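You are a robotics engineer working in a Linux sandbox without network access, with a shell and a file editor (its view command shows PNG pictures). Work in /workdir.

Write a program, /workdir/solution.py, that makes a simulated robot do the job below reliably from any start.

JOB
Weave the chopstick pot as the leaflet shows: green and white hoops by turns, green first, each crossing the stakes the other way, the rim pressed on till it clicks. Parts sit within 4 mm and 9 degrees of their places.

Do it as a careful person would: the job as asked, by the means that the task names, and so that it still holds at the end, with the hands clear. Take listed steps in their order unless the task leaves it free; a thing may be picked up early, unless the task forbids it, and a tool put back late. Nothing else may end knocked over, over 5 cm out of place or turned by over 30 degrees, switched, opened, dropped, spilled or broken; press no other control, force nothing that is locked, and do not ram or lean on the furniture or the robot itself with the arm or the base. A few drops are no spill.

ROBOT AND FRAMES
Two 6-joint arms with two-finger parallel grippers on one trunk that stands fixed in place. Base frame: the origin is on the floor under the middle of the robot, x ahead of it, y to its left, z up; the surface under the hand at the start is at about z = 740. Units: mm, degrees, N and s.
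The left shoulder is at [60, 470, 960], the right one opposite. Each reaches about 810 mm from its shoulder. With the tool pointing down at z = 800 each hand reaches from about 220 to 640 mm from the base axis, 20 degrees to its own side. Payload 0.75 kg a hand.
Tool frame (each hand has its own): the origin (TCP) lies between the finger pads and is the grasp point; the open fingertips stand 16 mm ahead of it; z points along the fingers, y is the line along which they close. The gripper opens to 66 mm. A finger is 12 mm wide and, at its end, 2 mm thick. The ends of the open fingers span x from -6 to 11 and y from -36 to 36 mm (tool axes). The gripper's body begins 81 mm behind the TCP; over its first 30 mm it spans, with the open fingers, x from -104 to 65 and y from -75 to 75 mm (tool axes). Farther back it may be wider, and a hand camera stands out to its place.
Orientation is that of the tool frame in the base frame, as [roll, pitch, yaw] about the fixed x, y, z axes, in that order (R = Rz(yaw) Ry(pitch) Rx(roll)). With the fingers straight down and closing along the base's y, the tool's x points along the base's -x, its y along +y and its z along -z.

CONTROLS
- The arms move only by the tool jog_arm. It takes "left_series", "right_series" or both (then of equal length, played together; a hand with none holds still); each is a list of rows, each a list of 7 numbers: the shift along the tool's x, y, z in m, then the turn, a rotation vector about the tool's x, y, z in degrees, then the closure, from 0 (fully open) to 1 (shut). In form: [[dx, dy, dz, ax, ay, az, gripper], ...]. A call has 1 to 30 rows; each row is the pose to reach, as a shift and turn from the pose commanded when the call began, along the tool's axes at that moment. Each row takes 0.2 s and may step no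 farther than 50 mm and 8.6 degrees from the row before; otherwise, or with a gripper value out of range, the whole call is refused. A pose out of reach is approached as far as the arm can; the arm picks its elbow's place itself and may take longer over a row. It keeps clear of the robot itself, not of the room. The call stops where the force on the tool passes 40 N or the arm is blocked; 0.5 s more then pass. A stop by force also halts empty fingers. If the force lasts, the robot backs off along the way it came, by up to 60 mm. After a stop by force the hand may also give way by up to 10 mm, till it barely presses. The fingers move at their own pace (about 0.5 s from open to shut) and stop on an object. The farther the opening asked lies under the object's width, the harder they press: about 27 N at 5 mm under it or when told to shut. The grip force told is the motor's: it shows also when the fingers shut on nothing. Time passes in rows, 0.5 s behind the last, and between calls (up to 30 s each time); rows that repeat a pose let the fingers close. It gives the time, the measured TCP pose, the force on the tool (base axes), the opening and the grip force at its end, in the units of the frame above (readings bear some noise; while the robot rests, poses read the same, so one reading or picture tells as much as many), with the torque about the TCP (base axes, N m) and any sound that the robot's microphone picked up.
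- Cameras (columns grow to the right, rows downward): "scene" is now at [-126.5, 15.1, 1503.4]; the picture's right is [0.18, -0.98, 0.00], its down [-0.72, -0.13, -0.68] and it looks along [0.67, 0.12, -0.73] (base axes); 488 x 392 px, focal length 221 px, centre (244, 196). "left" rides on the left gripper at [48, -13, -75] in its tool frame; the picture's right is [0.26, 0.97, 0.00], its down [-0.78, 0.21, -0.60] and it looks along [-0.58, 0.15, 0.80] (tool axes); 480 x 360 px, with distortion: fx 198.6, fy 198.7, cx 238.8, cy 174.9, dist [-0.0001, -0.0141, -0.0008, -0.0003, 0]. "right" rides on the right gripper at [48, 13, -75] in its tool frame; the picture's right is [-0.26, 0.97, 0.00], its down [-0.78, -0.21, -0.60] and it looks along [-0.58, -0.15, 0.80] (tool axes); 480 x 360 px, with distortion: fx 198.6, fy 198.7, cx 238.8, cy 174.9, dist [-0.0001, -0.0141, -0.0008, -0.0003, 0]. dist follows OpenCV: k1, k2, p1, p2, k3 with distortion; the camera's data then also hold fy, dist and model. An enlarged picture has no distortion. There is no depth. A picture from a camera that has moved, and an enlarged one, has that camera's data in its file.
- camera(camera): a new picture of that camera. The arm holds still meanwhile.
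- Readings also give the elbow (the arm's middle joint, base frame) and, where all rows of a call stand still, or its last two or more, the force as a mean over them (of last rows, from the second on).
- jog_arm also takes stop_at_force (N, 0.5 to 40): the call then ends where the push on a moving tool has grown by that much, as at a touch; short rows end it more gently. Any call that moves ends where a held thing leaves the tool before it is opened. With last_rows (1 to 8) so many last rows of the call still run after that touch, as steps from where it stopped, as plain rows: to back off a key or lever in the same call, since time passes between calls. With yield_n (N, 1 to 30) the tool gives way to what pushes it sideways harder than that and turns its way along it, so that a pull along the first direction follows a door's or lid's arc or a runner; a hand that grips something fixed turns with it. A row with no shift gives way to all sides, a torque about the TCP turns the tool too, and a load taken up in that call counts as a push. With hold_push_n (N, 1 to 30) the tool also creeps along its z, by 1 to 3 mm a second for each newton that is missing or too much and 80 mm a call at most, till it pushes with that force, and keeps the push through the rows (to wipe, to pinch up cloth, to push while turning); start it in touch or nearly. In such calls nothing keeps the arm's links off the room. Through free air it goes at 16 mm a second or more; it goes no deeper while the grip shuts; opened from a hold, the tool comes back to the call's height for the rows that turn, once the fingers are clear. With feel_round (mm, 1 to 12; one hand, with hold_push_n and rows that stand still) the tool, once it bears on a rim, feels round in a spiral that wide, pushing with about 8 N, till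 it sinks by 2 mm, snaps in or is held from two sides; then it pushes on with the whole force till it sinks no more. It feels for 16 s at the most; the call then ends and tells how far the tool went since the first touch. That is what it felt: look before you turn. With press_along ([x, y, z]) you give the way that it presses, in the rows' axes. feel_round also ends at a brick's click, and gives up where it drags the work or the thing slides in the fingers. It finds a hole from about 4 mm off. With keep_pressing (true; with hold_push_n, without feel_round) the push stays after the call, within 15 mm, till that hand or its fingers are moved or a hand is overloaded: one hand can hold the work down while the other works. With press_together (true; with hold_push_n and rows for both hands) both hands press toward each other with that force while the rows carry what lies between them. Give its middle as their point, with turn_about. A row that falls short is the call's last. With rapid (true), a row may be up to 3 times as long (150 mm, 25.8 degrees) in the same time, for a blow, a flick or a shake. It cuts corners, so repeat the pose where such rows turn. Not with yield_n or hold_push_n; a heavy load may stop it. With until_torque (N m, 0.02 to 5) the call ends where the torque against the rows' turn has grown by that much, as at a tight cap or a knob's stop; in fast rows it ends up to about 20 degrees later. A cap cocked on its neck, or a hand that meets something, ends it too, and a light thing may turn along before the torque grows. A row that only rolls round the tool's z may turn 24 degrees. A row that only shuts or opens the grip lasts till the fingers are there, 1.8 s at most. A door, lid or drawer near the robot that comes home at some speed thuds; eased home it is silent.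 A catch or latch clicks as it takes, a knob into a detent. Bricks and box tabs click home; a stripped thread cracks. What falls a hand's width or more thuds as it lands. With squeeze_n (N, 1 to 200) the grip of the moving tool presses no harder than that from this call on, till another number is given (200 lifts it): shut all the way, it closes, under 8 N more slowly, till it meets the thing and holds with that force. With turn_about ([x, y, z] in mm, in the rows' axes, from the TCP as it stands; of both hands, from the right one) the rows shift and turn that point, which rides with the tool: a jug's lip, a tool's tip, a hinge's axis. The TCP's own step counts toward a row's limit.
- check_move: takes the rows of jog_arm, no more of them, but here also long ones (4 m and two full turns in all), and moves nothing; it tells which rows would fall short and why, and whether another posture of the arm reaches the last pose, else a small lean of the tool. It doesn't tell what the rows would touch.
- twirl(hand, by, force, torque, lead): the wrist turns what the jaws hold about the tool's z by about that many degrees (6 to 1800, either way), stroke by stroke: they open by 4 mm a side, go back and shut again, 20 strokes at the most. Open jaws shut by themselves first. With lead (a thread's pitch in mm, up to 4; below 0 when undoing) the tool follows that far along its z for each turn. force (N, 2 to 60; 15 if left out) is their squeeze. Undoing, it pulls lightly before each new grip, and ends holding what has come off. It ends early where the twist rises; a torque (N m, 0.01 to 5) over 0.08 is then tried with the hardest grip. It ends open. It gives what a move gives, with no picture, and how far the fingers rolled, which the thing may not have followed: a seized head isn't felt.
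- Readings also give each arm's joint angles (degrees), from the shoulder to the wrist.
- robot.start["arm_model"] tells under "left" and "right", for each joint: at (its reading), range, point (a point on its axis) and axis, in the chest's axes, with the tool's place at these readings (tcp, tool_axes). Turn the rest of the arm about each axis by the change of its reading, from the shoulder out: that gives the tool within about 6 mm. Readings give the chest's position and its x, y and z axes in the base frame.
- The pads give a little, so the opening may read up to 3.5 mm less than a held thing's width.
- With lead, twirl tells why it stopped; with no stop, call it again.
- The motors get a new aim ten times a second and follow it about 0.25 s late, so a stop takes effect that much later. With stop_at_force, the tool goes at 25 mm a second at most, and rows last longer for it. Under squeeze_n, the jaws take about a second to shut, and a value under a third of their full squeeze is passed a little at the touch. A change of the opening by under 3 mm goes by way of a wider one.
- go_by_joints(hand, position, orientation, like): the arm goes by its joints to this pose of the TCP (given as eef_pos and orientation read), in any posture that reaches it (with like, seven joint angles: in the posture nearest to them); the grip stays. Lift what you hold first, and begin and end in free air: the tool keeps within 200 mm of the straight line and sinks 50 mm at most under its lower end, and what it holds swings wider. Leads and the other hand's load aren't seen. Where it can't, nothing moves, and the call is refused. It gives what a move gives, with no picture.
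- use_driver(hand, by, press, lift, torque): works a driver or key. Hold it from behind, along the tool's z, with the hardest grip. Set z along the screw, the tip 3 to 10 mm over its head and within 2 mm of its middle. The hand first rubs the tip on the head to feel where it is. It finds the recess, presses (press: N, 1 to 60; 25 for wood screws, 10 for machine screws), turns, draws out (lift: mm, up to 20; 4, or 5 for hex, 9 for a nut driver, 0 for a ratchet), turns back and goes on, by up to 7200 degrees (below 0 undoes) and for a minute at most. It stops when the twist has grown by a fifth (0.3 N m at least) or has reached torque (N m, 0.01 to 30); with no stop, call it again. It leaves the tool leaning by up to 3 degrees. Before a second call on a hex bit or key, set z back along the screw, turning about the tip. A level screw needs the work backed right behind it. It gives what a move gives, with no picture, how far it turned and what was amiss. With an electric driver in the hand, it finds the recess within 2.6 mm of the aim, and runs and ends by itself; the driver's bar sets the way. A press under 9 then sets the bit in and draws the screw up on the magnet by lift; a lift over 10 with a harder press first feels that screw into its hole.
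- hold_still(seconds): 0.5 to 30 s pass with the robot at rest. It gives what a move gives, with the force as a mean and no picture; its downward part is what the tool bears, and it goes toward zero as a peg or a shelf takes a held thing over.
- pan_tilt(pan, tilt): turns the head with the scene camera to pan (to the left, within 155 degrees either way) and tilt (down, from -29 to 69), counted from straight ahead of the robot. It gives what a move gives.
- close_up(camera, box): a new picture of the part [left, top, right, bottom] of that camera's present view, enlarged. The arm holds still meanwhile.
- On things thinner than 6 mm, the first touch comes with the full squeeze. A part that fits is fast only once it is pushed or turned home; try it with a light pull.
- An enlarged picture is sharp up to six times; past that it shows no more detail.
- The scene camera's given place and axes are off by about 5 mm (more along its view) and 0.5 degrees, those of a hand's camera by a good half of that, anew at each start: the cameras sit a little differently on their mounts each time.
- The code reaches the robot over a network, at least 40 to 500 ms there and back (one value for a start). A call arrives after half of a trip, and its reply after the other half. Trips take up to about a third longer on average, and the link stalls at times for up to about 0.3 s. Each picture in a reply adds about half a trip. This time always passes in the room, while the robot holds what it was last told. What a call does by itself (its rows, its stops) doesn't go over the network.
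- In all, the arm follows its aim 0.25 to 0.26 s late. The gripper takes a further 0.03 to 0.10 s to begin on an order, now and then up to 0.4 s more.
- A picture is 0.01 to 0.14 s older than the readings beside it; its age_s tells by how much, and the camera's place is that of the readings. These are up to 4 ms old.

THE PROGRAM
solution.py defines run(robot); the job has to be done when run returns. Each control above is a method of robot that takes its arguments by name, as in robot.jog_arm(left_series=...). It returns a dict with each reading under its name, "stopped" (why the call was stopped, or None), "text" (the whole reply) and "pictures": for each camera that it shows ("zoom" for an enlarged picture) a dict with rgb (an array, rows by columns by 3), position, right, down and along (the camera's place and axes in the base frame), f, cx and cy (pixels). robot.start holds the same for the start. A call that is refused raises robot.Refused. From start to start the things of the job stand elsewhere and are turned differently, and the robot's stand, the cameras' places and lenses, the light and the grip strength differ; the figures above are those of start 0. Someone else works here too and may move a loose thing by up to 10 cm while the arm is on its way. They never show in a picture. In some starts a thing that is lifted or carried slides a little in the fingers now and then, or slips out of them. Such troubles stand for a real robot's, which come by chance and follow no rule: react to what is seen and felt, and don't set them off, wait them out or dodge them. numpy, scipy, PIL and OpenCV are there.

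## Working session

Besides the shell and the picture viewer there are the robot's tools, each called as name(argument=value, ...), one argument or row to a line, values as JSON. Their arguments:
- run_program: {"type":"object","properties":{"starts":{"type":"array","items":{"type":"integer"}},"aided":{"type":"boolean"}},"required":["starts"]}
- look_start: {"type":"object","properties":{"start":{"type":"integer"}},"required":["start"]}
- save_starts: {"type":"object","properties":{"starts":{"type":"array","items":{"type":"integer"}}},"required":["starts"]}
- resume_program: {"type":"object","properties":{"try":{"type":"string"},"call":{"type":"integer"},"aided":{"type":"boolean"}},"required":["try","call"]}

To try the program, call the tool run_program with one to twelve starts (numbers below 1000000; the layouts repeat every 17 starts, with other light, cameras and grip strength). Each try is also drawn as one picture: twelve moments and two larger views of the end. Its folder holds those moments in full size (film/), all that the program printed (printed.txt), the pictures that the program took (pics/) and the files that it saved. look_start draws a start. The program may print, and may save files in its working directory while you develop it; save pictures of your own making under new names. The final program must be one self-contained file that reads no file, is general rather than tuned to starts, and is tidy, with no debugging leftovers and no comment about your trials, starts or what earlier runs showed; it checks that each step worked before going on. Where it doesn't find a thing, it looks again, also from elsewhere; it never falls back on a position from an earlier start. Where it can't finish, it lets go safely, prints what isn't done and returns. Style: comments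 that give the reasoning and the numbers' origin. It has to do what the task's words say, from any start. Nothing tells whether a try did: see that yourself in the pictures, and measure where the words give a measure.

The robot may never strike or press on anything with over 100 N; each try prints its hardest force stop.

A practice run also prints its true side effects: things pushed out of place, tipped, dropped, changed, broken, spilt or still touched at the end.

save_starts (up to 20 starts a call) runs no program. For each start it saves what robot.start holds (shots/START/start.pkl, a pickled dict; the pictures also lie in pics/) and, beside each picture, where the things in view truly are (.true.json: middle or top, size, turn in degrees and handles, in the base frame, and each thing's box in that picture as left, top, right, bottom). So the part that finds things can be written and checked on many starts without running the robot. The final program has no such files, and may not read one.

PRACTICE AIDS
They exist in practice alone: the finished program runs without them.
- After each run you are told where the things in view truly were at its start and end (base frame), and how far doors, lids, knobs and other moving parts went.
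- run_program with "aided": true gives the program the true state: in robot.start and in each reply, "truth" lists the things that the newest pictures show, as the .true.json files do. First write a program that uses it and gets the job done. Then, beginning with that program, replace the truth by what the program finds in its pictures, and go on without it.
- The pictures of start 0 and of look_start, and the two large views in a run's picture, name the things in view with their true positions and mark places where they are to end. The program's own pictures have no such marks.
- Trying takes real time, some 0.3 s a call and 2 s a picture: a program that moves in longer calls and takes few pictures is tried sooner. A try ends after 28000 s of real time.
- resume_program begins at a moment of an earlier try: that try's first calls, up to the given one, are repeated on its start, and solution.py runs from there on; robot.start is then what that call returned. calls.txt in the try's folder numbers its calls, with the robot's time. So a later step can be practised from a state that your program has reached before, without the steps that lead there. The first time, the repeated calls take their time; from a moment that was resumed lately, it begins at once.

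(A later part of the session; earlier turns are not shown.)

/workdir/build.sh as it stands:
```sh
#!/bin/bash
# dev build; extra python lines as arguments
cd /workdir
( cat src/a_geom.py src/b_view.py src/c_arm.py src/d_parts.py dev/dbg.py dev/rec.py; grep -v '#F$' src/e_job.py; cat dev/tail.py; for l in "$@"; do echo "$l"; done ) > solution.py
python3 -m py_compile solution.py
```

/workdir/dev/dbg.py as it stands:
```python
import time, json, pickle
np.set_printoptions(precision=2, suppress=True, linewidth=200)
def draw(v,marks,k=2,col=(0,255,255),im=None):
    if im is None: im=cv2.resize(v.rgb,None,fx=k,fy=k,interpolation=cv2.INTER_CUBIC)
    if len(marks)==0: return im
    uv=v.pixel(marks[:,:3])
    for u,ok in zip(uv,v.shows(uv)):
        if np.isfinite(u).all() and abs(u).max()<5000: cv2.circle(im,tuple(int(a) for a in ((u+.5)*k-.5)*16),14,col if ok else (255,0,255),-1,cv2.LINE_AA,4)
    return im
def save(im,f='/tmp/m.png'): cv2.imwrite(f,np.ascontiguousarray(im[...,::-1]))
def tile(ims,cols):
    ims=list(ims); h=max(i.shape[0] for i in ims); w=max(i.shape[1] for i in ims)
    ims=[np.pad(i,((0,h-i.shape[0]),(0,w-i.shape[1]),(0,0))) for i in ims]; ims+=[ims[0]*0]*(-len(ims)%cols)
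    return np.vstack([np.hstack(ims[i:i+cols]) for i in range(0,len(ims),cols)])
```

```bash
cd /workdir; cat src/d_parts.py
```

```text
# ---------------------------------------------------------------- the parts
# Sizes were measured in close pictures of the parts. A pose is that of the middle of the top.

def rays(*radii):
    return np.stack([circle(r, 0, 20)[:, :2] for r in radii], 1)


def grip_at(hold, depth, turn, lean, roll=0):
    """The tool's pose with its fingertips depth below a hold, closing along the hold's y.

    It leans about its closing axis, and rolls so that the fingers point toward the hold's y.
    """
    return hold @ pose([0, 0, -depth], rot([roll, 0, 0]) @ down(turn, lean)) @ pose(-TIP)


class Stake:
    """Thin along x, blunt at its lower end, and pointed over its top 8 mm."""
    # Empty jaws read 0; on a stake they read 1 mm or more.
    name, length, least_opening = 'stake', 151, .5
    end = np.array([0., 0, -length])
    shape = Shape([box(1.25, 5.5, -length), box(1.25, 5.5, -8), box(.4, 2, 0)], spacing=1)
    # Bamboo is yellower than the foot, the table and the hoops, whatever the shade.
    tone = np.array([-1, 2.2, -1, -1.5])
    # It is taken by its faces. Deeper or wider, the fingers would push the stakes next to it.
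    grips = [grip_at(spin(90), 20, turn, lean) for turn in (0, 180) for lean in (0, -9, 9, -18, 18)]
    opening = 10

    def __init__(self, slot):
        self.slot = slot

    @classmethod
    def part(cls, low, high):
        def marks_of(T, view):
            marks = cls.shape.outline(T, view)
            return marks[(marks[:, 2] >= low) & (marks[:, 2] <= high)]
        return marks_of

    @classmethod
    def measure_top(cls, view, T):
        model = [(view, cls.part(-40, 0), cls.tone)]
        starts = [scan(model, [raised(T, dz)], nudges((7, .7), (7, .7)), .6) for dz in (0, -3, 3)]
        return best_of(fit(model, T, (3, 3, 1.5, 1, 1.5, 3), (6, 4, 3, 2, 2)) for T in starts)

    def measure_held(self, arm, others):
        """The pads fix it in all but its swing about the closing axis, so only that is sought far."""
        views = [arm.look(app(arm.tool @ arm.hold, points)).behind(others)
                 for points in ([*box(20, 20, -self.length), [0, 0, -35]], self.end + [0, 0, 8])]
        T = views[0].tool @ arm.hold
        model = [(view, self.part(-self.length, -25), self.tone) for view in views]
        T = scan(model, [T], nudges(None, None, None, (8, .25), (1.5, .15)), .4)
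        seen = fit(model, T, (.7, 1.2, .5, 3, .7, 1), (6, 4, 3, 2, 2))
        rec('held', views[0], T=seen.pose, kind='Stake', share=seen.share); rec('end', views[1], T=seen.pose, kind='Stake')  #D
        return seen._replace(pose=inv(views[0].tool) @ seen.pose)

    def pieces(self):
        return [self.shape.corners]


class Thing:
    """Something on the table.

    top: the height of its top. period: the turn after which it looks the same. tone and rise:
    how, and by how much, it stands out from the red-brown table. For spokes, slack and
    headings, see View.search.
    """
    slack, headings, turns, least_share, least_shown = 3, (0,), (0,), .6, .3

    def __init__(self):
        # Its pose, and the errors with which each arm last saw it.
        self.pose, self.errors = None, {}

    @property
    def hue(self):
        return self.tone

    def model(self, view, T=None):
        """What to fit; given a rough pose, without what is hidden there."""
        return [(view, self.shape.outline, self.tone)]

    def measure(self, view, T):
        """Its sighting, from a pose that is right to within 7 mm across and 8 % in range."""
        starts = [pose((T[:3, 3] - view.place) * far) @ T @ spin(turn)
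                  for far in (0, -.04, .04, -.08, .08) for turn in (0, -4, 4)]
        rough = scan(self.model(view), starts, nudges((7, 1.4), (7, 1.4)), 1)
        # The search for edges begins 2.5 mm to each side.
        first = max(6, round(2.5 * view.f / norm(T[:3, 3] - view.place)))
        reaches = first, first, 6, 5, 4, 3, 2, 2, 1.5
        # With little of it in view, the scan may stray from a pose that was nearly right.
        return best_of([fit(self.model(view, rough), rough, (10, 10, 10, 4, 4, 5), reaches),
                        fit(self.model(view, T), T, (5, 5, 5, 1.5, 1.5, 3), (2 * first, 1.5 * first, *reaches))])

    def guesses(self, view, near, half):
        return [scan(self.model(view), [T @ spin(turn) for turn in self.turns], nudges((6, 2), (6, 2)), 1.5)
                for _, T in view.search(self, near[:3, 3], half)[:5]]

    def find(self, view, near, half):
        """Sightings of such things within half of a place, the nearest first."""
        found = [self.measure(view, T) for T in self.guesses(view, near, half)]
        found = [seen for seen in found if self.sure(seen) and seen.shown > self.least_shown]
        return sorted(found, key=lambda seen: apart(seen.pose, near))

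    def sure(self, seen):
        """True outlines are found to two thirds or more, those of look-alikes to a half at most."""
        return seen.share > self.least_share and abs(seen.pose[2, 3] - self.top) < 25 and tilt(seen.pose) < 12

    def level(self, T):
        """The nearest pose in which it lies on the table."""
        return level(T[:2, 3], self.top, heading(T[:3, 0]))

    def solid(self):
        """Points on it for the hand to keep clear of."""
        return app(self.pose, circle(self.radius, 0, 24))

    def room(self, points):
        """Distance from its edge, as seen from above."""
        return norm(points - self.pose[:2, 3]) - self.radius

    def around(self, margin):
        return app(self.pose, circle(self.radius + margin, 0, 12))


class Ring(Thing):
    """A hoop or the rim. The fingertips go bite deep down its wall; a hold's y points inward.

    side: whether it best hangs on the camera's side of the fingers (-1) or on the other (1).
    """
    rolls = (0,)

    def risk(self, lean, roll):
        """A rolled hand may squeeze it out."""
        return abs(lean) / 2 + roll ** 2 / 10

    def grips(self, holds, lean):
        """(risk, tool on the ring, ring in the tool once the jaws have shut)."""
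        # The fingertips' lower corner stays 2 mm off the table.
        depth = min(self.bite, self.height - 2 - abs(lean) / 10)
        return [(self.risk(lean, roll), grip_at(hold, depth - roll / 26, turn, lean, roll),
                 inv(grip_at(hold, depth, turn, lean)))
                for hold in holds for turn in (0, 180) for roll in self.rolls if np.hypot(lean, roll) < 42]

    @property
    def opening(self):
        return self.wall + 15

    def pieces(self):
        corners = self.shape.corners.reshape(self.shape.rings, -1, 3)
        return [corners[:, [i - 1, i]].reshape(-1, 3) for i in range(corners.shape[1])]

    def measure_held(self, arm, others):
        view = arm.look(app(arm.tool @ arm.hold, np.vstack([circle(52, z, 12) for z in (5, -20)])))
        # It may have swung about the fingertips, mostly about the closing axis.
        tips = view.tool @ pose(TIP)
        starts = [bump(tips, [0, 0, 0, *turns]) @ pose(-TIP) @ arm.hold
                  for turns in itertools.product((0, -4, 4), (0, -5, 5, -10, 10, -15, 15), (0, -4, 4))]
        T = scan(self.model(view), starts, nudges((3, 1), (3, 1), (4, 2)), .7)
        # A thin wall's two edges are easily taken for one another, so nearby tilts are tried too.
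        seen = best_of(fit(self.model(view), bump(tips, [0, 0, 0, x, y, 0]) @ inv(tips) @ T, (4, 4, 4, 6, 6, 6),
                           (8, 6, 4, 3, 2, 2, 1.5)) for x, y in ((0, 0), (4, 0), (-4, 0), (0, 4), (0, -4)))
        rec('held', view, T=seen.pose, kind=type(self).__name__, share=seen.share)  #D
        # One that has been left on the table is seen as well, but below the fingertips.
        between = (inv(seen.pose) @ tips)[2, 3] < 0
        return seen._replace(pose=inv(view.tool) @ seen.pose, share=seen.share * between)


class Hoop(Ring):
    """Its x points at a flat that runs outside a stake."""
    radius, period, wall, height, pitch = 43, 90, 1.4, 14.3, 15
    # Its thin wall shows best right under the camera, and the stakes are seen through it.
    side, hover = -1, 7
    # Its wall is too thin to show in the jaws' reading.
    bite, least_opening = 7, -np.inf
    top = TABLE + height
    shape = Shape([hoop_ring(.69, -height), hoop_ring(.69, 0), hoop_ring(-.69, 0), hoop_ring(-.69, -height)], True)
    spokes, slack, turns = rays(39, 57, 21), 6, range(0, 90, 5)
    # The slants lie between stakes; the flats don't, and serve only to move it on the table.
    holds = [spin(90 * k) @ level((35.6, 13.8 * s), 0, 90 + 48 * s) for k in range(4) for s in (-1, 1)]
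    other_holds = [spin(90 * k) @ level((41.5, 0), 0, 90) for k in range(4)]
    # A rolled hand reaches farther; the pads then tip the thin wall up square to them.
    rolls = (0, 10, 18, 26, 34)


class Green(Hoop):
    name, tone, rise = 'green hoop', np.array([-1, .6, 0, 0]), .5


class White(Hoop):
    name, tone, rise = 'white hoop', np.array([-.6, 0, 1, -.5]), .55
    # The tone is blind to shadows; from afar, plain blue shows its thin wall better.
    hue = np.array([0, 0, 1., 0])


class Rim(Ring):
    """It has a funnelled groove underneath, which takes the stakes at any turn."""
    name, tone, rise = 'rim', np.array([0, 1, -.4, 0]), .8
    # Bright light bleaches its top, so its outline goes by brightness too; only its yellow tells it from the hoops.
    hue = np.array([0, 1., -1, 0])
    radius, period, wall, height = 44.25, 1, 12.5, 14
    # It hides the tips, so it is held away from the camera and poised higher than a hoop.
    side, hover = 1, 16
    bite, least_opening = 12, 8
    # To drag it: (how far ahead of its middle, opening) that set both fingertips on its wall.
    touches = [(27, 50)]
    top = TABLE + height
    shape = Shape([circle(r, z) for r, z in ((44.25, -14), (44.25, -2), (42.25, 0),
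                                              (33.75, 0), (31.75, -2), (31.75, -14))], True, 9)
    spokes = rays(38, 58, 19)
    holds, other_holds = [spin(22.5 * k) @ level((38, 0), 0, 90) for k in range(16)], []

    def risk(self, lean, roll):
        """Leaning by over 15 degrees, the fingers get little more than its bevel."""
        return super().risk(lean, roll) + 6 * max(0, abs(lean) - 15)


class Holder(Thing):
    """A block with eight slots for stakes, some of them filled."""

    def __init__(self, filled=()):
        super().__init__()
        self.filled = set(filled)

    def seat(self, k):
        """The pose of a stake in slot k."""
        return self.slots[k] @ pose([0, 0, Stake.length - self.depth])

    def outline(self, T, view):
        return np.vstack([self.edge] + [moved(self.slots[k], self.mouth) for k in range(8) if k not in self.filled])

    def cover(self):
        """Solids that stand on it and hide a part of it."""
        return [np.vstack([app(self.slots[k], box(1.25, 5.5, 0)), app(self.seat(k), box(1.25 + self.sway, 5.5, 0))])
                for k in self.filled]

    def model(self, view, T=None):
        return [(view if T is None else view.behind(app(T, c) for c in self.cover()), self.outline, self.tone)]

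    def solid(self):
        columns = [app(self.seat(k), box(1.25 + self.sway, 5.5, z))
                   for k in self.filled for z in np.linspace(self.depth - Stake.length, 0, 12)]
        return app(self.pose, np.vstack([self.edge[:, :3]] + columns))


class Rack(Holder):
    """Its slots are wide, so the tops of its stakes sway by 3 mm along the row."""
    name, tone, rise = 'rack', np.array([0, 1, -.5, 0]), .17
    # The leaflet's edge is as bright and straight, but not as yellow.
    hue = np.array([0, 1, -.85, 0])
    top, period, depth, sway = TABLE + 30, 180, 24, 3.5
    slots = [pose([28 * k - 98, 0, 0]) for k in range(8)]
    # As many marks on an end as on a side: only the ends tell where it is along its length.
    corners = box(115, 22.1, 0)
    edge = np.vstack([line(a, b, 50) for a, b in zip(np.roll(corners, 1, 0), corners)])
    mouth = loop(box(1.85, 6.4, 0)[::-1], 3)
    spokes = np.array([[[x, 12 * s], [x, 38 * s]] for x in range(-105, 106, 30) for s in (-1, 1)]
                      + [[[108 * s, y], [132 * s, y]] for s in (-1, 1) for y in (-12, -4, 4, 12)])
    slack, headings, least_share = 4, range(0, 180, 5), .78
    # To slide it, the fingers take it across, halfway down its sides; it is 44 mm wide.
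    grips = [grip_at(pose([x, 0, 0]), 14, turn, lean)
             for x in range(-100, 101, 20) for turn in (0, 180) for lean in (0, -10, -20, -30)]
    opening, least_opening = 62, 38

    def find(self, view, near, half):
        """It also fits one or two slots off, but less well."""
        found = super().find(view, near, half)
        return found and [best_of(found)]

    def room(self, points, T=None):
        """Distance from its edge; given a pose, from its edge there."""
        return off_line(points, *app(self.pose if T is None else T, [[-100, 0, 0], [100, 0, 0]])[:, :2]) - 25

    def around(self, margin):
        return app(self.pose, box(115 + margin, 22 + margin, 0))


class Pot(Holder):
    """The foot, and what has been built on it."""
    name, tone, rise = 'foot', np.array([.5, .5, 0, 0]), .45
    top, radius, period, depth, sway = TABLE + 26, 50, 45, 22, .5
    tips = Stake.length - depth
    slots = [spin(45 * k) @ pose([38, 0, 0]) for k in range(8)]
    # The bevel round its top, and each slot's mouth and throat.
    edge = np.vstack([loop(circle(50, -2, 96), 9), loop(circle(48, 0, 96), 9)])
    mouth = np.vstack([loop(box(2.37, 6.75, 0)[::-1], 2), loop(box(1.37, 5.75, -1.2)[::-1], 2)])
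    spokes, turns, least_shown = np.vstack([rays(44, 66), rays(20, 66)]), range(0, 45, 3), .15
    # To drag it: (how far ahead of its middle, opening) that set both fingertips inside the slots.
    touches = [(10, 30), (25, 30)]

    def __init__(self):
        super().__init__()
        self.rings = []

    @property
    def least_share(self):
        """Single stakes lean by half a millimetre, and their shadows blur the foot's edge."""
        return .4 if self.filled else .6

    def place(self, n):
        """Where ring n ends; each hoop is turned by one stake against the one below."""
        return level((0, 0), Hoop.pitch * (n + 1), 45 * n)

    @property
    def last_place(self):
        return self.place(len(self.rings) - 1)

    def cover(self):
        rings = [app(self.place(n), ring.shape.corners) for n, ring in enumerate(self.rings)]
        return super().cover() + ([np.vstack(rings)] if rings else [])

    def stakes(self, T, view):
        """Their outlines above the hoops; along the shafts every third mark will do."""
        parts = [Stake.part(Hoop.pitch * len(self.rings) + 3 - self.tips, 0)(T @ self.seat(k), view) for k in self.filled]
        return np.vstack([moved(self.seat(k), marks[(marks[:, 2] > -9) | (np.arange(len(marks)) % 3 == 0)])
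                          for k, marks in zip(self.filled, parts)])

    def top_ring(self, T, view):
        return moved(self.last_place, self.rings[-1].shape.outline(T @ self.last_place, view))

    def upper(self, view, least):
        """The model of the stakes till the rim hides them, and of the top ring if there are at least so many."""
        model = [(view, self.stakes, Stake.tone)] if len(self.rings) < 9 else []
        return model + ([(view, self.top_ring, self.rings[-1].tone)] if len(self.rings) >= least else [])

    def model(self, view, T=None):
        """Once all stakes stand, it is they that matter. A hoop has play on them, so it counts only when they are short."""
        return super().model(view, T) + (self.upper(view, 8) if len(self.filled) == 8 else [])

    def guesses(self, view, near, half):
        """Stakes and hoops hide the foot from the quick search, so then every place is tried."""
        if not self.filled:
            return super().guesses(view, near, half)
        model = self.upper(view, 1) + ([] if self.rings else super().model(view))
        T = scan(model, near @ nudges((half + 13, 27), (half + 13, 27)), nudges((12, 3), (12, 3)), 2)
        return [scan(model, [T @ spin(turn) for turn in range(-18, 19, 3)], nudges((6, 2), (6, 2)), 1.5)]

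    def measure_past_rim(self, view, T):
        """A held rim leaves two or three tips and an arc of the foot in view. They tell x and y, and no more."""
        model = super().model(view, T) + self.upper(view, 9)
        rough = scan(model, [T], nudges((1.5, .75), (1.5, .75)), .7)
        return fit(model, rough, (3, 3, .05, .02, .02, .03), (5, 4, 3, 2))

    def measure_hoop(self, view):
        """Sighting of the last hoop, sought only within the play that it has in its place."""
        model = self.rings[-1].model(view.behind(app(self.pose, stake) for stake in super().cover()))
        starts = [self.pose @ self.last_place @ spin(turn) for turn in (0, -2, 2)]
        return fit(model, scan(model, starts, nudges((2.4, .6), (2.4, .6), (2, 1)), .7), (1, 1, 1, 1, 1, 2), (6, 4, 3, 2, 2))

    def around(self, margin):
        heights = (0, self.tips) if len(self.filled) == 8 else (0,)
        return app(self.pose, np.vstack([circle(self.radius + margin - z / 12, z, 12) for z in heights]))
```

```bash
cd /workdir; ./build.sh; cat dev/show.py; ls runs | tail -5
```

```text
import sys,glob
def log(*a): pass
def rec(*a,**k): pass
def note(*a): pass
for f in ('a_geom','b_view','c_arm','d_parts','e_job'): exec(open(f'/workdir/src/{f}.py').read())
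exec(open('/workdir/dev/dbg.py').read())
def load(run):
    out=[]; f=open((glob.glob(f'/workdir/runs/{run}/rec.pk')+glob.glob(f'/workdir/runs/{run}*/rec.pk'))[0],'rb')
    try:
        while 1: out.append(pickle.load(f))
    except (EOFError,pickle.UnpicklingError): return out
def mk(d):
    R=d['pose'][:3,:3]; rgb=d['rgb'] if 'rgb' in d else cv2.imdecode(d['png'],-1)
    v=View(dict(rgb=rgb,f=d['f'],cx=d['centre'][0]+.5,cy=d['centre'][1]+.5,position=d['pose'][:3,3],right=R[:,0],down=R[:,1],along=R[:,2]))
    v.hidden=cv2.imdecode(d['hidden'],-1) if 'png' in d else np.unpackbits(d['hidden'])[:v.hidden.size].reshape(v.hidden.shape).copy(); v.q=d.get('q'); v.tool=d.get('tool'); return v
def thing_of(d):
    K=globals()[d['kind']]; t=K()
    if 'state' in d:
        t.pose=d['state']['pose']
        if d['state']['filled'] is not None: t.filled=d['state']['filled']
        if K is Pot: t.rings=[globals()[r]() for r in d['state']['rings']]
    return t
def label(im,t): cv2.putText(im,str(t),(4,16),0,.5,(255,255,0),1,cv2.LINE_AA); return im
def pic(d,k=1,marks=True):
    v=mk(d); im=cv2.resize(v.rgb,None,fx=k,fy=k,interpolation=cv2.INTER_CUBIC); T=d.get('T')
    if marks and T is not None:
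        if 'm' in d: draw(v,moved(T,d['m']),k,im=im)
        elif d.get('kind')=='Stake': draw(v,moved(T,Stake.shape.outline(T,v)[::2]),k,im=im)
        elif 'kind' in d:
            for vv,mo,_ in thing_of(d).model(v,T): draw(vv,moved(T,mo(T,vv)),k,im=im)
    return label(im,'%s %s %s %.2f'%(d['call'],d['tag'],d.get('kind',''),d.get('share',0)))
if __name__=='__main__' and len(sys.argv)>2:
    R=load(sys.argv[1]); sel=eval('lambda d,c,t,k:'+sys.argv[2]); a=sys.argv[3:]+[None]*3
    ds=[d for d in R if sel(d,d['call'],d['tag'],d.get('kind'))]; print(len(ds))
    save(tile([pic(d,float(a[1] or 1),a[2]!='0') for d in ds[:16]],int(a[0] or 4)))
028_start50
028_start51
028_start52
028_start53
028_start54
```

run_program(
  starts=[43,45,46,39,52],
)

```text
start 43: the program ran to its end; ended at 1401 s after 788 calls; force stops 0; side effects: none; picture: runs/031_start43/film.png
truly, at the start (base frame, mm): wooden pot foot middle [559.0, 46.0, 753.0], turned -73.0 degrees; bamboo stake middle [331.0, 108.0, 821.0], turned -84.0 degrees; bamboo stake middle [334.0, 83.0, 821.0], turned -84.0 degrees; bamboo stake middle [337.0, 52.0, 821.0], turned -84.0 degrees; bamboo stake middle [339.0, 27.0, 821.0], turned -84.0 degrees; bamboo stake middle [342.0, -4.0, 821.0], turned -84.0 degrees; bamboo stake middle [344.0, -28.0, 821.0], turned -84.0 degrees; bamboo stake middle [347.0, -56.0, 821.0], turned -84.0 degrees; bamboo stake middle [350.0, -87.0, 821.0], turned -84.0 degrees; strap hoop middle [332.0, 271.0, 747.0], turned -102.0 degrees; strap hoop middle [366.0, -203.0, 747.0], turned -86.0 degrees; strap hoop middle [405.0, 454.0, 747.0], turned 79.0 degrees; strap hoop middle [357.0, -324.0, 747.0], turned 125.0 degrees; strap hoop middle [500.0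, 207.0, 747.0], turned -67.0 degrees; strap hoop middle [487.0, -95.0, 747.0], turned -106.0 degrees; strap hoop middle [605.0, 354.0, 747.0], turned 148.0 degrees
truly, at the end (base frame, mm): wooden pot foot middle [465.0, 174.0, 753.0], turned -77.0 degrees; bamboo stake middle [497.0, 154.0, 819.0], turned 148.0 degrees; bamboo stake middle [473.0, 138.0, 819.0], turned -77.0 degrees; bamboo stake middle [502.0, 183.0, 819.0], turned -167.0 degrees; bamboo stake middle [445.0, 142.0, 819.0], turned -122.0 degrees; bamboo stake middle [486.0, 207.0, 819.0], turned -122.0 degrees; bamboo stake middle [428.0, 166.0, 819.0], turned 13.0 degrees; bamboo stake middle [457.0, 211.0, 819.0], turned -77.0 degrees; bamboo stake middle [433.0, 195.0, 819.0], turned 148.0 degrees; strap hoop middle [464.0, 175.0, 833.0], turned -77.0 degrees; strap hoop middle [465.0, 175.0, 818.0], turned 148.0 degrees; strap hoop middle [465.0, 177.0, 863.0], turned 15.0 degrees; strap hoop middle [464.0, 175.0, 848.0], turned 148.0 degrees; strap hoop middle [464.0, 175.0, 803.0], turned -78.0 degrees; strap hoop middle [464.0, 175.0, 788.0], turned -122.0 degrees; strap hoop middle [465.0, 174.0, 773.0], turned 104.0 degrees
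The pot is woven, and its rim has clicked.
calls 788 time 1400.9

start 45: the program ran to its end; ended at 1266 s after 755 calls; force stops 0; side effects: none; picture: runs/031_start45/film.png
truly, at the start (base frame, mm): wooden pot foot middle [655.0, 114.0, 753.0], turned -122.0 degrees; bamboo stake middle [346.0, 112.0, 821.0], turned -78.0 degrees; bamboo stake middle [351.0, 88.0, 821.0], turned -78.0 degrees; bamboo stake middle [358.0, 57.0, 821.0], turned -78.0 degrees; bamboo stake middle [364.0, 33.0, 821.0], turned -78.0 degrees; bamboo stake middle [370.0, 2.0, 821.0], turned -78.0 degrees; bamboo stake middle [376.0, -22.0, 821.0], turned -78.0 degrees; bamboo stake middle [382.0, -49.0, 821.0], turned -78.0 degrees; bamboo stake middle [388.0, -80.0, 821.0], turned -78.0 degrees; strap hoop middle [385.0, 220.0, 747.0], turned -82.0 degrees; strap hoop middle [506.0, -66.0, 747.0], turned -88.0 degrees; strap hoop middle [387.0, 368.0, 747.0], turned -73.0 degrees; strap hoop middle [398.0, -299.0, 747.0], turned -38.0 degrees; strap hoop middle [506.0, 199.0, 747.0], turned -90.0 degrees; strap hoop middle [484.0, -177.0, 747.0], turned 7.0 degrees; strap hoop middle [576.0, 336.0, 747.0], turned 69.0 degrees
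truly, at the end (base frame, mm): wooden pot foot middle [484.0, 220.0, 753.0], turned -121.0 degrees; bamboo stake middle [516.0, 200.0, 819.0], turned -31.0 degrees; bamboo stake middle [521.0, 229.0, 819.0], turned -166.0 degrees; bamboo stake middle [493.0, 184.0, 819.0], turned -76.0 degrees; bamboo stake middle [504.0, 253.0, 819.0], turned -122.0 degrees; bamboo stake middle [464.0, 188.0, 819.0], turned -121.0 degrees; bamboo stake middle [476.0, 257.0, 819.0], turned -76.0 degrees; bamboo stake middle [447.0, 211.0, 819.0], turned -167.0 degrees; bamboo stake middle [452.0, 240.0, 819.0], turned 149.0 degrees; strap hoop middle [483.0, 222.0, 863.0], turned -165.0 degrees; strap hoop middle [484.0, 221.0, 788.0], turned -120.0 degrees; strap hoop middle [484.0, 220.0, 773.0], turned -75.0 degrees; strap hoop middle [484.0, 220.0, 848.0], turned -32.0 degrees; strap hoop middle [483.0, 220.0, 833.0], turned 13.0 degrees; strap hoop middle [483.0, 220.0, 818.0], turned 56.0 degrees; strap hoop middle [484.0, 221.0, 803.0], turned 14.0 degrees
The pot is woven, and its rim has clicked.
calls 755 time 1266.0

start 46: the program ran to its end; ended at 1406 s after 826 calls; force stops 0; side effects: none; picture: runs/031_start46/film.png
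truly, at the start (base frame, mm): wooden pot foot middle [547.0, 52.0, 753.0], turned 10.0 degrees; bamboo stake middle [299.0, 158.0, 821.0], turned -63.0 degrees; bamboo stake middle [310.0, 136.0, 821.0], turned -63.0 degrees; bamboo stake middle [325.0, 108.0, 821.0], turned -63.0 degrees; bamboo stake middle [336.0, 86.0, 821.0], turned -63.0 degrees; bamboo stake middle [351.0, 58.0, 821.0], turned -63.0 degrees; bamboo stake middle [362.0, 37.0, 821.0], turned -63.0 degrees; bamboo stake middle [375.0, 12.0, 821.0], turned -63.0 degrees; bamboo stake middle [389.0, -16.0, 821.0], turned -63.0 degrees; strap hoop middle [355.0, 327.0, 747.0], turned -116.0 degrees; strap hoop middle [329.0, -119.0, 747.0], turned -53.0 degrees; strap hoop middle [341.0, 476.0, 747.0], turned -171.0 degrees; strap hoop middle [351.0, -283.0, 747.0], turned -115.0 degrees; strap hoop middle [563.0, 213.0, 747.0], turned 78.0 degrees; strap hoop middle [485.0, -81.0, 747.0], turned -4.0 degrees; strap hoop middle [509.0, 460.0, 747.0], turned -48.0 degrees
truly, at the end (base frame, mm): wooden pot foot middle [445.0, 169.0, 753.0], turned 16.0 degrees; bamboo stake middle [478.0, 150.0, 819.0], turned -29.0 degrees; bamboo stake middle [455.0, 132.0, 819.0], turned -74.0 degrees; bamboo stake middle [481.0, 179.0, 819.0], turned -164.0 degrees; bamboo stake middle [427.0, 136.0, 819.0], turned -119.0 degrees; bamboo stake middle [463.0, 202.0, 819.0], turned -119.0 degrees; bamboo stake middle [409.0, 158.0, 819.0], turned -164.0 degrees; bamboo stake middle [434.0, 205.0, 819.0], turned -74.0 degrees; bamboo stake middle [411.0, 187.0, 819.0], turned 151.0 degrees; strap hoop middle [445.0, 170.0, 803.0], turned -163.0 degrees; strap hoop middle [445.0, 169.0, 788.0], turned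 -29.0 degrees; strap hoop middle [444.0, 170.0, 833.0], turned -164.0 degrees; strap hoop middle [444.0, 170.0, 878.0], turned -118.0 degrees; strap hoop middle [444.0, 170.0, 863.0], turned 17.0 degrees; strap hoop middle [445.0, 170.0, 818.0], turned 63.0 degrees; strap hoop middle [444.0, 170.0, 773.0], turned -73.0 degrees
Trying again: the rack has not come along.
The pot is woven, and its rim has clicked.
calls 826 time 1406.0

start 39: the program ran to its end; ended at 1287 s after 705 calls; force stops 0; side effects: none; picture: runs/031_start39/film.png
truly, at the start (base frame, mm): wooden pot foot middle [582.0, 120.0, 753.0], turned -68.0 degrees; bamboo stake middle [445.0, 201.0, 821.0], turned -92.0 degrees; bamboo stake middle [444.0, 176.0, 821.0], turned -92.0 degrees; bamboo stake middle [443.0, 145.0, 821.0], turned -92.0 degrees; bamboo stake middle [442.0, 120.0, 821.0], turned -92.0 degrees; bamboo stake middle [441.0, 89.0, 821.0], turned -92.0 degrees; bamboo stake middle [441.0, 64.0, 821.0], turned -92.0 degrees; bamboo stake middle [440.0, 36.0, 821.0], turned -92.0 degrees; bamboo stake middle [439.0, 5.0, 821.0], turned -92.0 degrees; strap hoop middle [354.0, 283.0, 747.0], turned -88.0 degrees; strap hoop middle [320.0, 0.0, 747.0], turned -63.0 degrees; strap hoop middle [327.0, 408.0, 747.0], turned 79.0 degrees; strap hoop middle [335.0, -292.0, 747.0], turned 54.0 degrees; strap hoop middle [532.0, 367.0, 747.0], turned 155.0 degrees; strap hoop middle [446.0, -115.0, 747.0], turned -14.0 degrees; strap hoop middle [493.0, 499.0, 747.0], turned -46.0 degrees
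truly, at the end (base frame, mm): wooden pot foot middle [539.0, 363.0, 753.0], turned -70.0 degrees; bamboo stake middle [573.0, 347.0, 819.0], turned -25.0 degrees; bamboo stake middle [575.0, 376.0, 819.0], turned -160.0 degrees; bamboo stake middle [552.0, 327.0, 819.0], turned -71.0 degrees; bamboo stake middle [555.0, 398.0, 819.0], turned -116.0 degrees; bamboo stake middle [522.0, 329.0, 819.0], turned -115.0 degrees; bamboo stake middle [526.0, 399.0, 819.0], turned -71.0 degrees; bamboo stake middle [503.0, 351.0, 819.0], turned -161.0 degrees; bamboo stake middle [505.0, 380.0, 819.0], turned 154.0 degrees; strap hoop middle [538.0, 362.0, 803.0], turned -71.0 degrees; strap hoop middle [539.0, 362.0, 788.0], turned -25.0 degrees; strap hoop middle [537.0, 363.0, 863.0], turned 20.0 degrees; strap hoop middle [537.0, 363.0, 848.0], turned 153.0 degrees; strap hoop middle [538.0, 363.0, 833.0], turned -71.0 degrees; strap hoop middle [539.0, 362.0, 818.0], turned 64.0 degrees; strap hoop middle [540.0, 364.0, 773.0], turned -71.0 degrees
Trying again: the fingers missed the white hoop.
The pot is woven, and its rim has clicked.
calls 705 time 1287.0

start 52: the program ran to its end; ended at 1603 s after 839 calls; force stops 0; side effects: none; picture: runs/031_start52/film.png
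truly, at the start (base frame, mm): wooden pot foot middle [438.0, 22.0, 753.0], turned 45.0 degrees; bamboo stake middle [294.0, 195.0, 821.0], turned -89.0 degrees; bamboo stake middle [294.0, 171.0, 821.0], turned -89.0 degrees; bamboo stake middle [295.0, 139.0, 821.0], turned -89.0 degrees; bamboo stake middle [295.0, 115.0, 821.0], turned -89.0 degrees; bamboo stake middle [296.0, 83.0, 821.0], turned -89.0 degrees; bamboo stake middle [296.0, 59.0, 821.0], turned -89.0 degrees; bamboo stake middle [296.0, 31.0, 821.0], turned -89.0 degrees; bamboo stake middle [297.0, -1.0, 821.0], turned -89.0 degrees; strap hoop middle [338.0, 317.0, 747.0], turned -114.0 degrees; strap hoop middle [331.0, -155.0, 747.0], turned 81.0 degrees; strap hoop middle [368.0, 491.0, 747.0], turned -136.0 degrees; strap hoop middle [424.0, -289.0, 747.0], turned -63.0 degrees; strap hoop middle [615.0, 86.0, 747.0], turned 129.0 degrees; strap hoop middle [458.0, -152.0, 747.0], turned -7.0 degrees; strap hoop middle [495.0, 397.0, 747.0], turned 2.0 degrees
truly, at the end (base frame, mm): wooden pot foot middle [393.0, 111.0, 753.0], turned 45.0 degrees; bamboo stake middle [420.0, 83.0, 819.0], turned -45.0 degrees; bamboo stake middle [393.0, 72.0, 820.0], turned -91.0 degrees; bamboo stake middle [431.0, 111.0, 819.0], turned 180.0 degrees; bamboo stake middle [366.0, 84.0, 819.0], turned -135.0 degrees; bamboo stake middle [420.0, 137.0, 819.0], turned -135.0 degrees; bamboo stake middle [355.0, 111.0, 819.0], turned 180.0 degrees; bamboo stake middle [393.0, 148.0, 819.0], turned -90.0 degrees; bamboo stake middle [366.0, 137.0, 819.0], turned 135.0 degrees; strap hoop middle [394.0, 110.0, 833.0], turned 179.0 degrees; strap hoop middle [394.0, 110.0, 788.0], turned 135.0 degrees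; strap hoop middle [393.0, 112.0, 773.0], turned 179.0 degrees; strap hoop middle [392.0, 110.0, 848.0], turned -46.0 degrees; strap hoop middle [392.0, 109.0, 863.0], turned 89.0 degrees; strap hoop middle [393.0, 109.0, 818.0], turned -139.0 degrees; strap hoop middle [393.0, 109.0, 803.0], turned -1.0 degrees
Trying again: the fingers missed the white hoop.
Trying again: the fingers missed the white hoop.
Trying again: the green hoop is not seen in the fingers.
The pot is woven, and its rim has clicked.
calls 839 time 1602.6
```

```bash
cd /workdir; ls runs | tail -12; for s in 43 45 46 39 52; do echo == $s; grep -n -A12 " slide " runs/031_start$s/log.txt | grep -v "^--" | cut -c1-190 | grep "slide\|slid\| at \|see left rack\|TROUBLE" ; done
```

```text
028_start48
028_start49
028_start50
028_start51
028_start52
028_start53
028_start54
031_start39
031_start43
031_start45
031_start46
031_start52
== 43
258: 297   529 slide [338.77   9.28 769.98  -0.1   -0.32  95.69] [330.31  94.14 770.16  -0.1   -0.32  95.69] [ 57.   0.   2. 180.   0.   0.]
259- 299   533     see left rack [338.21  17.25 770.04  -0.27  -0.44  95.41] moved [ 7.99 -0.25  0.03 -0.17  0.03 -0.28] 1.0 [ 0.46  0.03 -0.09 -2.24 -0.17  2.3 ]
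260- 301   535     see left rack [338.36  17.66 770.02  -0.11  -0.21  95.35] moved [ 0.26 -0.11  0.02  0.25  0.06 -0.08] 1.0 [ 0.46  0.04 -0.09 -2.21 -0.15  2.26]
262- 304   541   at [ 0.28  1.18 -0.29 -0.19 -0.04  0.  ] 43.4 [-2.7  4.2  0.6]
263- 306   545   slid [-0.64  0.24  1.25 -0.31  0.38  0.28] 43.4 [ 10.1 -13.2  -6.7]
264- 311   553     see left rack [329.9   94.93 771.32  -1.62  -0.47  96.09] moved [ 0.53  0.36  2.56 -1.34  0.91  0.45] 1.0 [ 0.46  0.    0.21 -2.15 -0.23  2.19]
267- 313   558     see left rack [329.07  93.69 769.98  -0.12  -0.1   96.1 ] moved [-0.32  1.31 -1.25 -0.1  -0.08  0.04] 1.0 [ 0.47  0.01 -0.07 -2.17 -0.07  2.22]
333: 384   663 slide [328.51  96.32 769.96  -0.14  -0.07  96.09] [338.36  17.66 770.    -0.14  -0.07  96.09] [ -3.   0.   2. 180.   0.   0.]
334- 386   668     see left rack [329.53  97.4  770.16  -0.05  -0.34  95.81] moved [ 2.18 -1.09  0.4  -0.12 -0.43 -0.2 ] 1.0 [ 0.46  0.02 -0.1  -2.25 -0.21  2.31]
335- 388   670     see left rack [329.45  97.69 770.06  -0.03  -0.18  95.83] moved [0.08 0.08 0.05 0.11 0.15 0.  ] 1.0 [ 0.46  0.05 -0.11 -2.22 -0.16  2.28]
337- 391   676   at [ 1.12 -0.45 -0.58  0.16 -0.01  0.22] 43.2 [ 2.9 -6.5  0.3]
338- 393   680   slid [ 1.19 -0.33 -0.27 -0.29  0.08 -0.09] 43.2 [-11.   20.8   5.7]
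339- 398   688     see left rack [340.82  18.72 770.27  -0.98  -1.75  96.03] moved [-0.63 -1.5   0.87 -1.78 -0.4   0.33] 1.0 [ 0.46  0.04  0.01 -2.19 -0.19  2.24]
== 45
219: 255   442 slide [371.85  20.39 770.04   0.35   0.23 103.27] [349.86 113.63 770.24   0.35   0.23 103.27] [ 97.   0.   2. 180.   0.   0.]
220- 257   447     see left rack [372.53  17.07 770.03   0.03   0.   103.22] moved [-3.57 -0.19 -0.67 -0.36  0.09 -0.02] 1.0 [-0.2  -0.16  0.42  2.18 -1.   -2.7 ]
221- 259   449     see left rack [372.59  16.99 770.01   0.06   0.09 103.19] moved [-0.18  0.07  0.01  0.09  0.06 -0.05] 0.97 [-0.2  -0.16  0.41  2.21 -0.98 -2.74]
223- 262   455   at [0.2  0.9  0.41 0.11 0.11 0.01] 43.8 [-4.6  5.7 -0.7]
224- 264   460   slid [-0.71 -0.13 -0.12  0.27  0.03 -0.21] 43.8 [ 10.4 -10.3  -6.7]
225- 269   468     see left rack [349.88 113.45 770.34  -0.22  -0.55 103.14] moved [ 0.68  0.96  1.62 -0.55 -0.07  0.1 ] 1.0 [-0.16 -0.16  0.65  2.17 -1.14 -2.69]
228- 271   473     see left rack [350.42 112.37 770.05   0.29   0.18 103.21] moved [-0.15  0.17 -0.51  0.37 -0.23  0.05] 1.0 [-0.18 -0.16  0.51  2.19 -1.16 -2.73]
299: 352   597 slide [347.01 122.67 770.06   0.19   0.1  103.16] [372.59  16.99 770.     0.19   0.1  103.16] [ -3.   0.   2. 180.   0.   0.]
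300- 354   603     see left rack [345.49 128.53 769.92  -0.09   0.03 103.18] moved [ 5.27 -0.06 -0.58 -0.24  0.29  0.  ] 1.0 [-0.2  -0.16  0.42  2.21 -0.94 -2.73]
301- 356   605     see left rack [345.57 128.11 770.02   0.02   0.07 103.07] moved [-0.46 -0.    0.41  0.08 -0.04 -0.12] 1.0 [-0.2  -0.12  0.42  2.21 -0.97 -2.73]
303- 359   611   at [ 1.02  0.04  0.37  0.05  0.21 -0.02] 43.6 [-2.8  3.9  0.1]
304- 361   616   slid [-0.17 -0.31  0.28 -0.12  0.23  0.18] 43.6 [-11.3  20.9   4.2]
305- 366   623     see left rack [372.13  18.19 770.2   -0.36  -0.65 103.27] moved [ 0.19  0.53  1.03 -0.69 -0.04  0.07] 1.0 [-0.18 -0.15  0.52  2.16 -1.04 -2.68]
== 46
289: 320   549 slide [349.04  83.16 770.02   0.     0.2  117.38] [335.3  109.7  769.97   0.     0.2  117.38] [ 37.   0.   2. 180.   0.   0.]
290- 322   555     see left rack [347.38  85.04 770.03   0.05   0.06 117.22] moved [ 2.63  0.59  0.26 -0.1  -0.15 -0.13] 1.0 [-0.93  0.22  0.15  4.93 -1.31 -4.5 ]
291- 324   557     see left rack [347.6   85.08 770.     0.01   0.07 117.21] moved [-0.09 -0.26 -0.11 -0.01  0.05 -0.01] 1.0 [-0.94  0.21  0.14  4.94 -1.27 -4.51]
293- 327   563   at [-0.17 -0.14 -1.7  -0.05  0.    0.11] 43.9 [-2.1  2.8  0.7]
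294- 329   565   slid [-0.43  0.18  0.18  0.04  0.31 -0.05] 43.9 [  9.1 -12.9  -4.3]
295- 334   572     see left rack [310.72 158.73 770.45  -0.84  -0.1  116.95] moved [55.52 -0.06  1.15 -0.45  0.64 -0.2 ] 0.83 [-0.9   0.22  0.23  4.92 -1.36 -4.47]
296- 334   572 TROUBLE the rack has not come along
301- 339   580     see left rack [335.96 109.07 770.04  -0.21  -0.14 116.89] moved [-55.67  -0.38  -0.55  -0.21   0.1   -0.01] 1.0 [-0.94  0.21  0.14  4.91 -1.24 -4.46]
337: 377   644 slide [335.96 109.07 770.04  -0.21  -0.14 116.89] [347.6   85.08 770.    -0.21  -0.14 116.89] [ -3.   0.   2. 180.   0.   0.]
338- 379   650     see left rack [336.17 109.93 770.03   0.08   0.14 116.95] moved [ 0.83 -0.36  0.1   0.36 -0.12  0.01] 1.0 [-0.93  0.22  0.15  4.94 -1.3  -4.52]
339- 381   652     see left rack [336.31 110.   769.99   0.05   0.17 116.95] moved [ 0.04 -0.17 -0.28  0.03  0.04 -0.  ] 1.0 [-0.94  0.2   0.13  4.96 -1.26 -4.55]
342- 385   660   at [ 3.28 -1.37  3.29  0.22  0.32 -0.24] 43.6 [-0.1 -0.6  1.2]
343- 387   662   slid [ 1.19  0.21  0.53 -0.09  0.03  0.27] 43.6 [-11.   15.5   1.9]
344- 392   669     see left rack [348.73  86.11 770.13   0.13   0.05 117.28] moved [-1.54 -0.51  0.9   0.08 -0.   -0.02] 1.0 [-0.91  0.24  0.21  4.92 -1.36 -4.49]
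== 39
247: 287   525 slide [442.22 106.27 769.95  -0.08  -0.21  86.71] [445.9  170.12 770.04  -0.08  -0.21  86.71] [ 37.   0.   2. 180.   0.   0.]
248- 289   530     see left rack [437.9  107.65 770.    -0.15  -0.08  86.18] moved [ 0.65  4.28  0.4   0.02  0.25 -0.56] 0.98 [-0.49 -0.18  0.62  1.45 -1.42  0.37]
249- 291   532     see left rack [437.85 108.24 769.95  -0.34  -0.17  86.24] moved [ 0.36 -0.09 -0.01 -0.22  0.12  0.03] 0.98 [-0.49 -0.19  0.63  1.48 -1.36  0.33]
251- 294   538   at [-1.55 -0.97  0.32  0.3   0.07  0.32] 43.7 [-4.4  3.6  0.4]
252- 296   542   slid [-2.05  0.77 -0.16  0.28  0.02 -0.3 ] 43.7 [ 13.6 -10.7  -4.1]
253- 301   550     see left rack [441.46 160.09 770.52  -1.91  -1.38  85.43] moved [-2.06 -2.08  1.84 -2.26  0.36 -0.53] 1.0 [-0.48 -0.12  0.7   1.43 -1.48  0.4 ]
256- 303   555     see left rack [444.25 161.29 770.07  -0.24  -0.08  85.59] moved [ 1.23 -2.73 -0.82 -0.19  0.11  0.12] 1.0 [-0.49 -0.17  0.63  1.46 -1.37  0.35]
283: 333   605 slide [444.25 161.29 770.07  -0.24  -0.08  85.59] [437.85 108.24 770.    -0.24  -0.08  85.59] [ -3.   0.   2. 180.   0.   0.]
284- 335   611     see left rack [441.84 164.7  769.97  -0.02   0.05  85.45] moved [ 3.51  3.08 -0.4   0.32 -0.11 -0.14] 0.98 [-0.49 -0.2   0.62  1.46 -1.43  0.35]
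285- 337   613     see left rack [441.52 165.07 769.99   0.     0.12  85.53] moved [0.19 0.28 0.23 0.05 0.09 0.03] 1.0 [-0.5  -0.17  0.61  1.51 -1.41  0.27]
287- 340   619   at [ 0.1   0.92  0.05 -0.07 -0.17  0.05] 43.3 [ 0.7 -0.4 -1.4]
288- 342   623   slid [ 1.59 -1.29 -0.01 -0.19 -0.03  0.03] 43.3 [-12.7  14.3   5.8]
289- 347   631     see left rack [437.1  107.69 770.61  -3.13  -2.39  85.24] moved [-2.16  1.34  2.3  -3.74  0.47 -0.3 ] 1.0 [-0.48 -0.11  0.73  1.41 -1.47  0.43]
== 52
```

View /workdir/runs/031_start46/film.png

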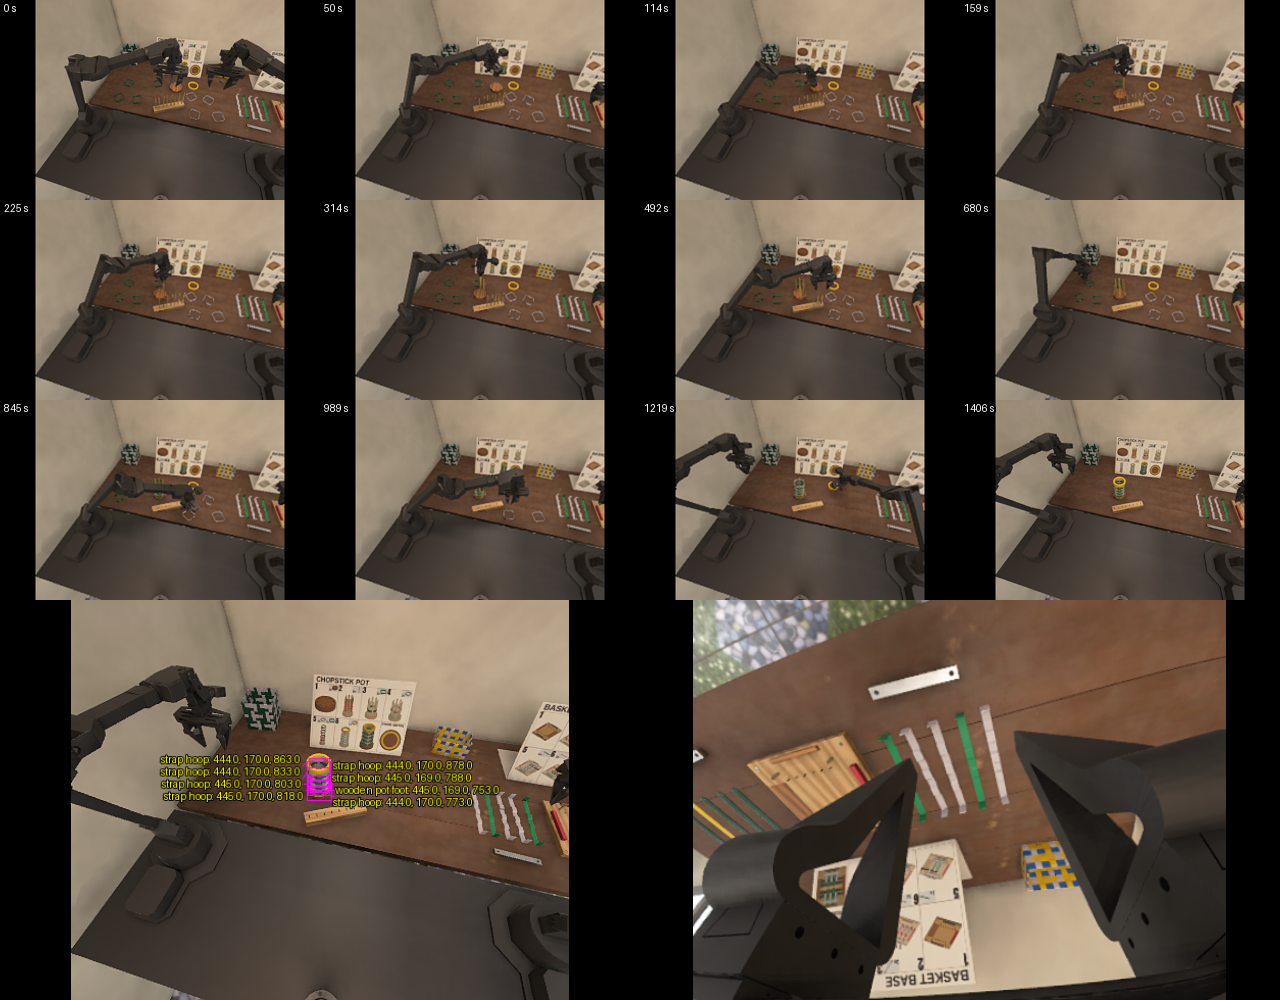

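```bash
cd /workdir; for s in 39 52; do echo == $s; grep -B9 -A2 "TROUBLE" runs/031_start$s/log.txt | cut -c1-170 ; done; for s in 43 45 46 39 52; do echo $s $(grep -c " blocked " runs/031_start$s/log.txt) $(grep -c " press " runs/031_start$s/log.txt) $(grep -c " tamp " runs/031_start$s/log.txt); done
```

```text
== 39
 580  1051     see right white hoop [ 615.41 -292.94  754.41   -0.15   -0.19   10.36] moved [-1.02 -0.64 -0.44  0.4   0.09 -0.12] 0.9 [-1.97 -0.28  0.76  4.08  1.84  1.25
 581  1054       trim [-0.41  0.51] -2.78 [ 0.07  0.42 -0.25 -0.03  0.34  0.2 ]
 582  1056       trim [ 0.11 -0.34] -2.37 [ 0.03  0.2   0.1  -0.18 -0.11 -0.37]
 583  1059       trim [-0.39  0.15] -2.36 [-0.04  0.2   0.09  0.19 -0.01  0.09]
 584  1061       trim [-0.61  1.01] -1.82 [ 0.08  0.02  0.34  0.11 -0.3  -0.04]
 585  1063   at [ 1.71 -2.03  5.63  0.52  0.49  0.02]
 587  1065   at [ 1.43 -0.99  3.62  0.22  0.2   0.02]
 589  1068   at [ 0.92 -1.49  2.83  0.41  0.19  0.01]
 593  1072     held white hoop [-1.28  1.07 -9.74 -4.1   1.14 -0.88] 0.0 0.3
 594  1072 TROUBLE the fingers missed the white hoop
 594  1072 --- step
 596  1080 rise right [-0.    1.25 -0.44 -0.02  0.4   0.02]
== 52
 392   718 take white hoop left False lean 18.0 [ -66.39   75.34   30.18    2.64   54.79 -102.06]
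 395   728     see left white hoop [ 342.5  -148.49  754.49    0.77    0.03   82.51] moved [ 6.52  8.75 -0.38  0.68 -0.56  3.03] 0.85 [ 0.97  0.95 -1.33  2.03  2.42 -2.67
 397   730     see left white hoop [ 343.49 -150.02  754.88    0.98    0.04   82.71] moved [-0.22 -0.03 -0.33  0.33 -0.39 -0.  ] 0.73 [ 0.97  1.07 -1.61  2.13  2.27 -2.92
 398   733       trim [0.93 0.8 ] -0.84 [ 0.16  0.04  0.05 -0.2   0.04  0.34]
 399   736       trim [0.39 0.72] -1.72 [ 0.07 -0.01  0.33 -0.04 -0.16 -0.12]
 400   737   at [-0.53  3.83  2.28 -0.62 -0.25  0.14]
 402   740   at [-0.69  3.63  1.97 -0.43 -0.14  0.11]
 404   743   at [ 0.18  3.13  2.11 -0.83 -0.04 -0.15]
 408   748     held white hoop [  3.33   2.2  -15.95   3.43  -1.63  -0.23] 0.0 0.0
 409   748 TROUBLE the fingers missed the white hoop
 409   748 --- step
 411   756 rise left [ 0.02  0.31  0.55 -0.1  -0.16  0.11]
--
 489   909 take white hoop left False lean 15.0 [-61.78  70.39  39.85   9.3   57.43 140.3 ]
 495   928     see left white hoop [421.95  -5.9  754.57  -0.76   0.6   20.12] moved [ 4.67 14.86 -0.41 -2.19  1.26  1.12] 0.81 [ 0.98  0.87 -1.17  2.06  2.54 -2.57]
 497   931     see left white hoop [421.38  -5.62 754.65  -1.51   0.15  19.79] moved [-0.04  0.09  0.06 -0.88 -0.38 -0.24] 0.65 [ 0.98  0.8  -1.06  1.96  2.56 -2.42]
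 498   934       trim [0.07 2.09] -1.33 [ 0.1  -0.02  0.23 -0.01  0.24 -0.  ]
 499   936       trim [ 0.34 -0.73] -1.15 [-0.02  0.26 -0.29  0.02  0.1  -0.28]
 500   938   at [-1.19 -1.64  1.53  0.19 -0.14  0.11]
 502   941   at [-0.47 -0.31  1.84 -0.09  0.15  0.03]
 504   944   at [-0.96 -0.07  1.87  0.08 -0.23 -0.18]
 508   949     held white hoop [  4.24   0.34 -19.16  -3.92   1.43  -0.13] 0.0 0.2
 509   949 TROUBLE the fingers missed the white hoop
 509   949 --- step
 511   956 rise left [-0.    0.31  0.85 -0.02 -0.45 -0.06]
--
 645  1220     see left green hoop [620.88 103.26 754.15  -0.39   0.15  40.52] moved [-1.33  2.71 -1.   -0.35  0.41  0.06] 0.83 [ 0.99  0.7  -1.    2.13  2.51 -2.47]
 647  1223     see left green hoop [620.36 103.55 753.97  -0.51   0.23  40.56] moved [-0.35 -0.03 -0.76 -0.13  0.13  0.05] 0.79 [ 1.01  0.52 -0.79  2.15  2.5  -2.44]
 648  1226       trim [-0.45 -0.2 ] -3.18 [-0.04  0.4  -0.29  0.05  0.38  0.04]
 649  1228       trim [0.21 0.95] 0.58 [ 0.06 -0.28  0.49  0.05 -0.4  -0.1 ]
 650  1230   at [ 3.92  2.28  4.17 -0.2   0.51  0.15]
 652  1232   at [-0.17  0.26  1.97  0.04  0.17  0.01]
 654  1235   at [ 1.78  0.01  3.02 -0.2   0.24 -0.11]
 658  1240     held green hoop [ 0.02 -0.28 -0.17 -1.43  0.61 -0.6 ] 0.0 0.2
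 660  1240     held green hoop [ 0.   -0.26 -0.06 -1.51  0.67 -0.6 ] 0.0 0.2
 660  1240 TROUBLE the green hoop is not seen in the fingers
 660  1240 --- step
 662  1249 rise left [-0.01  0.28  0.68  0.01 -0.07  0.09]
43 3 1 0
45 1 1 0
46 1 1 0
39 0 1 0
52 3 1 0
```

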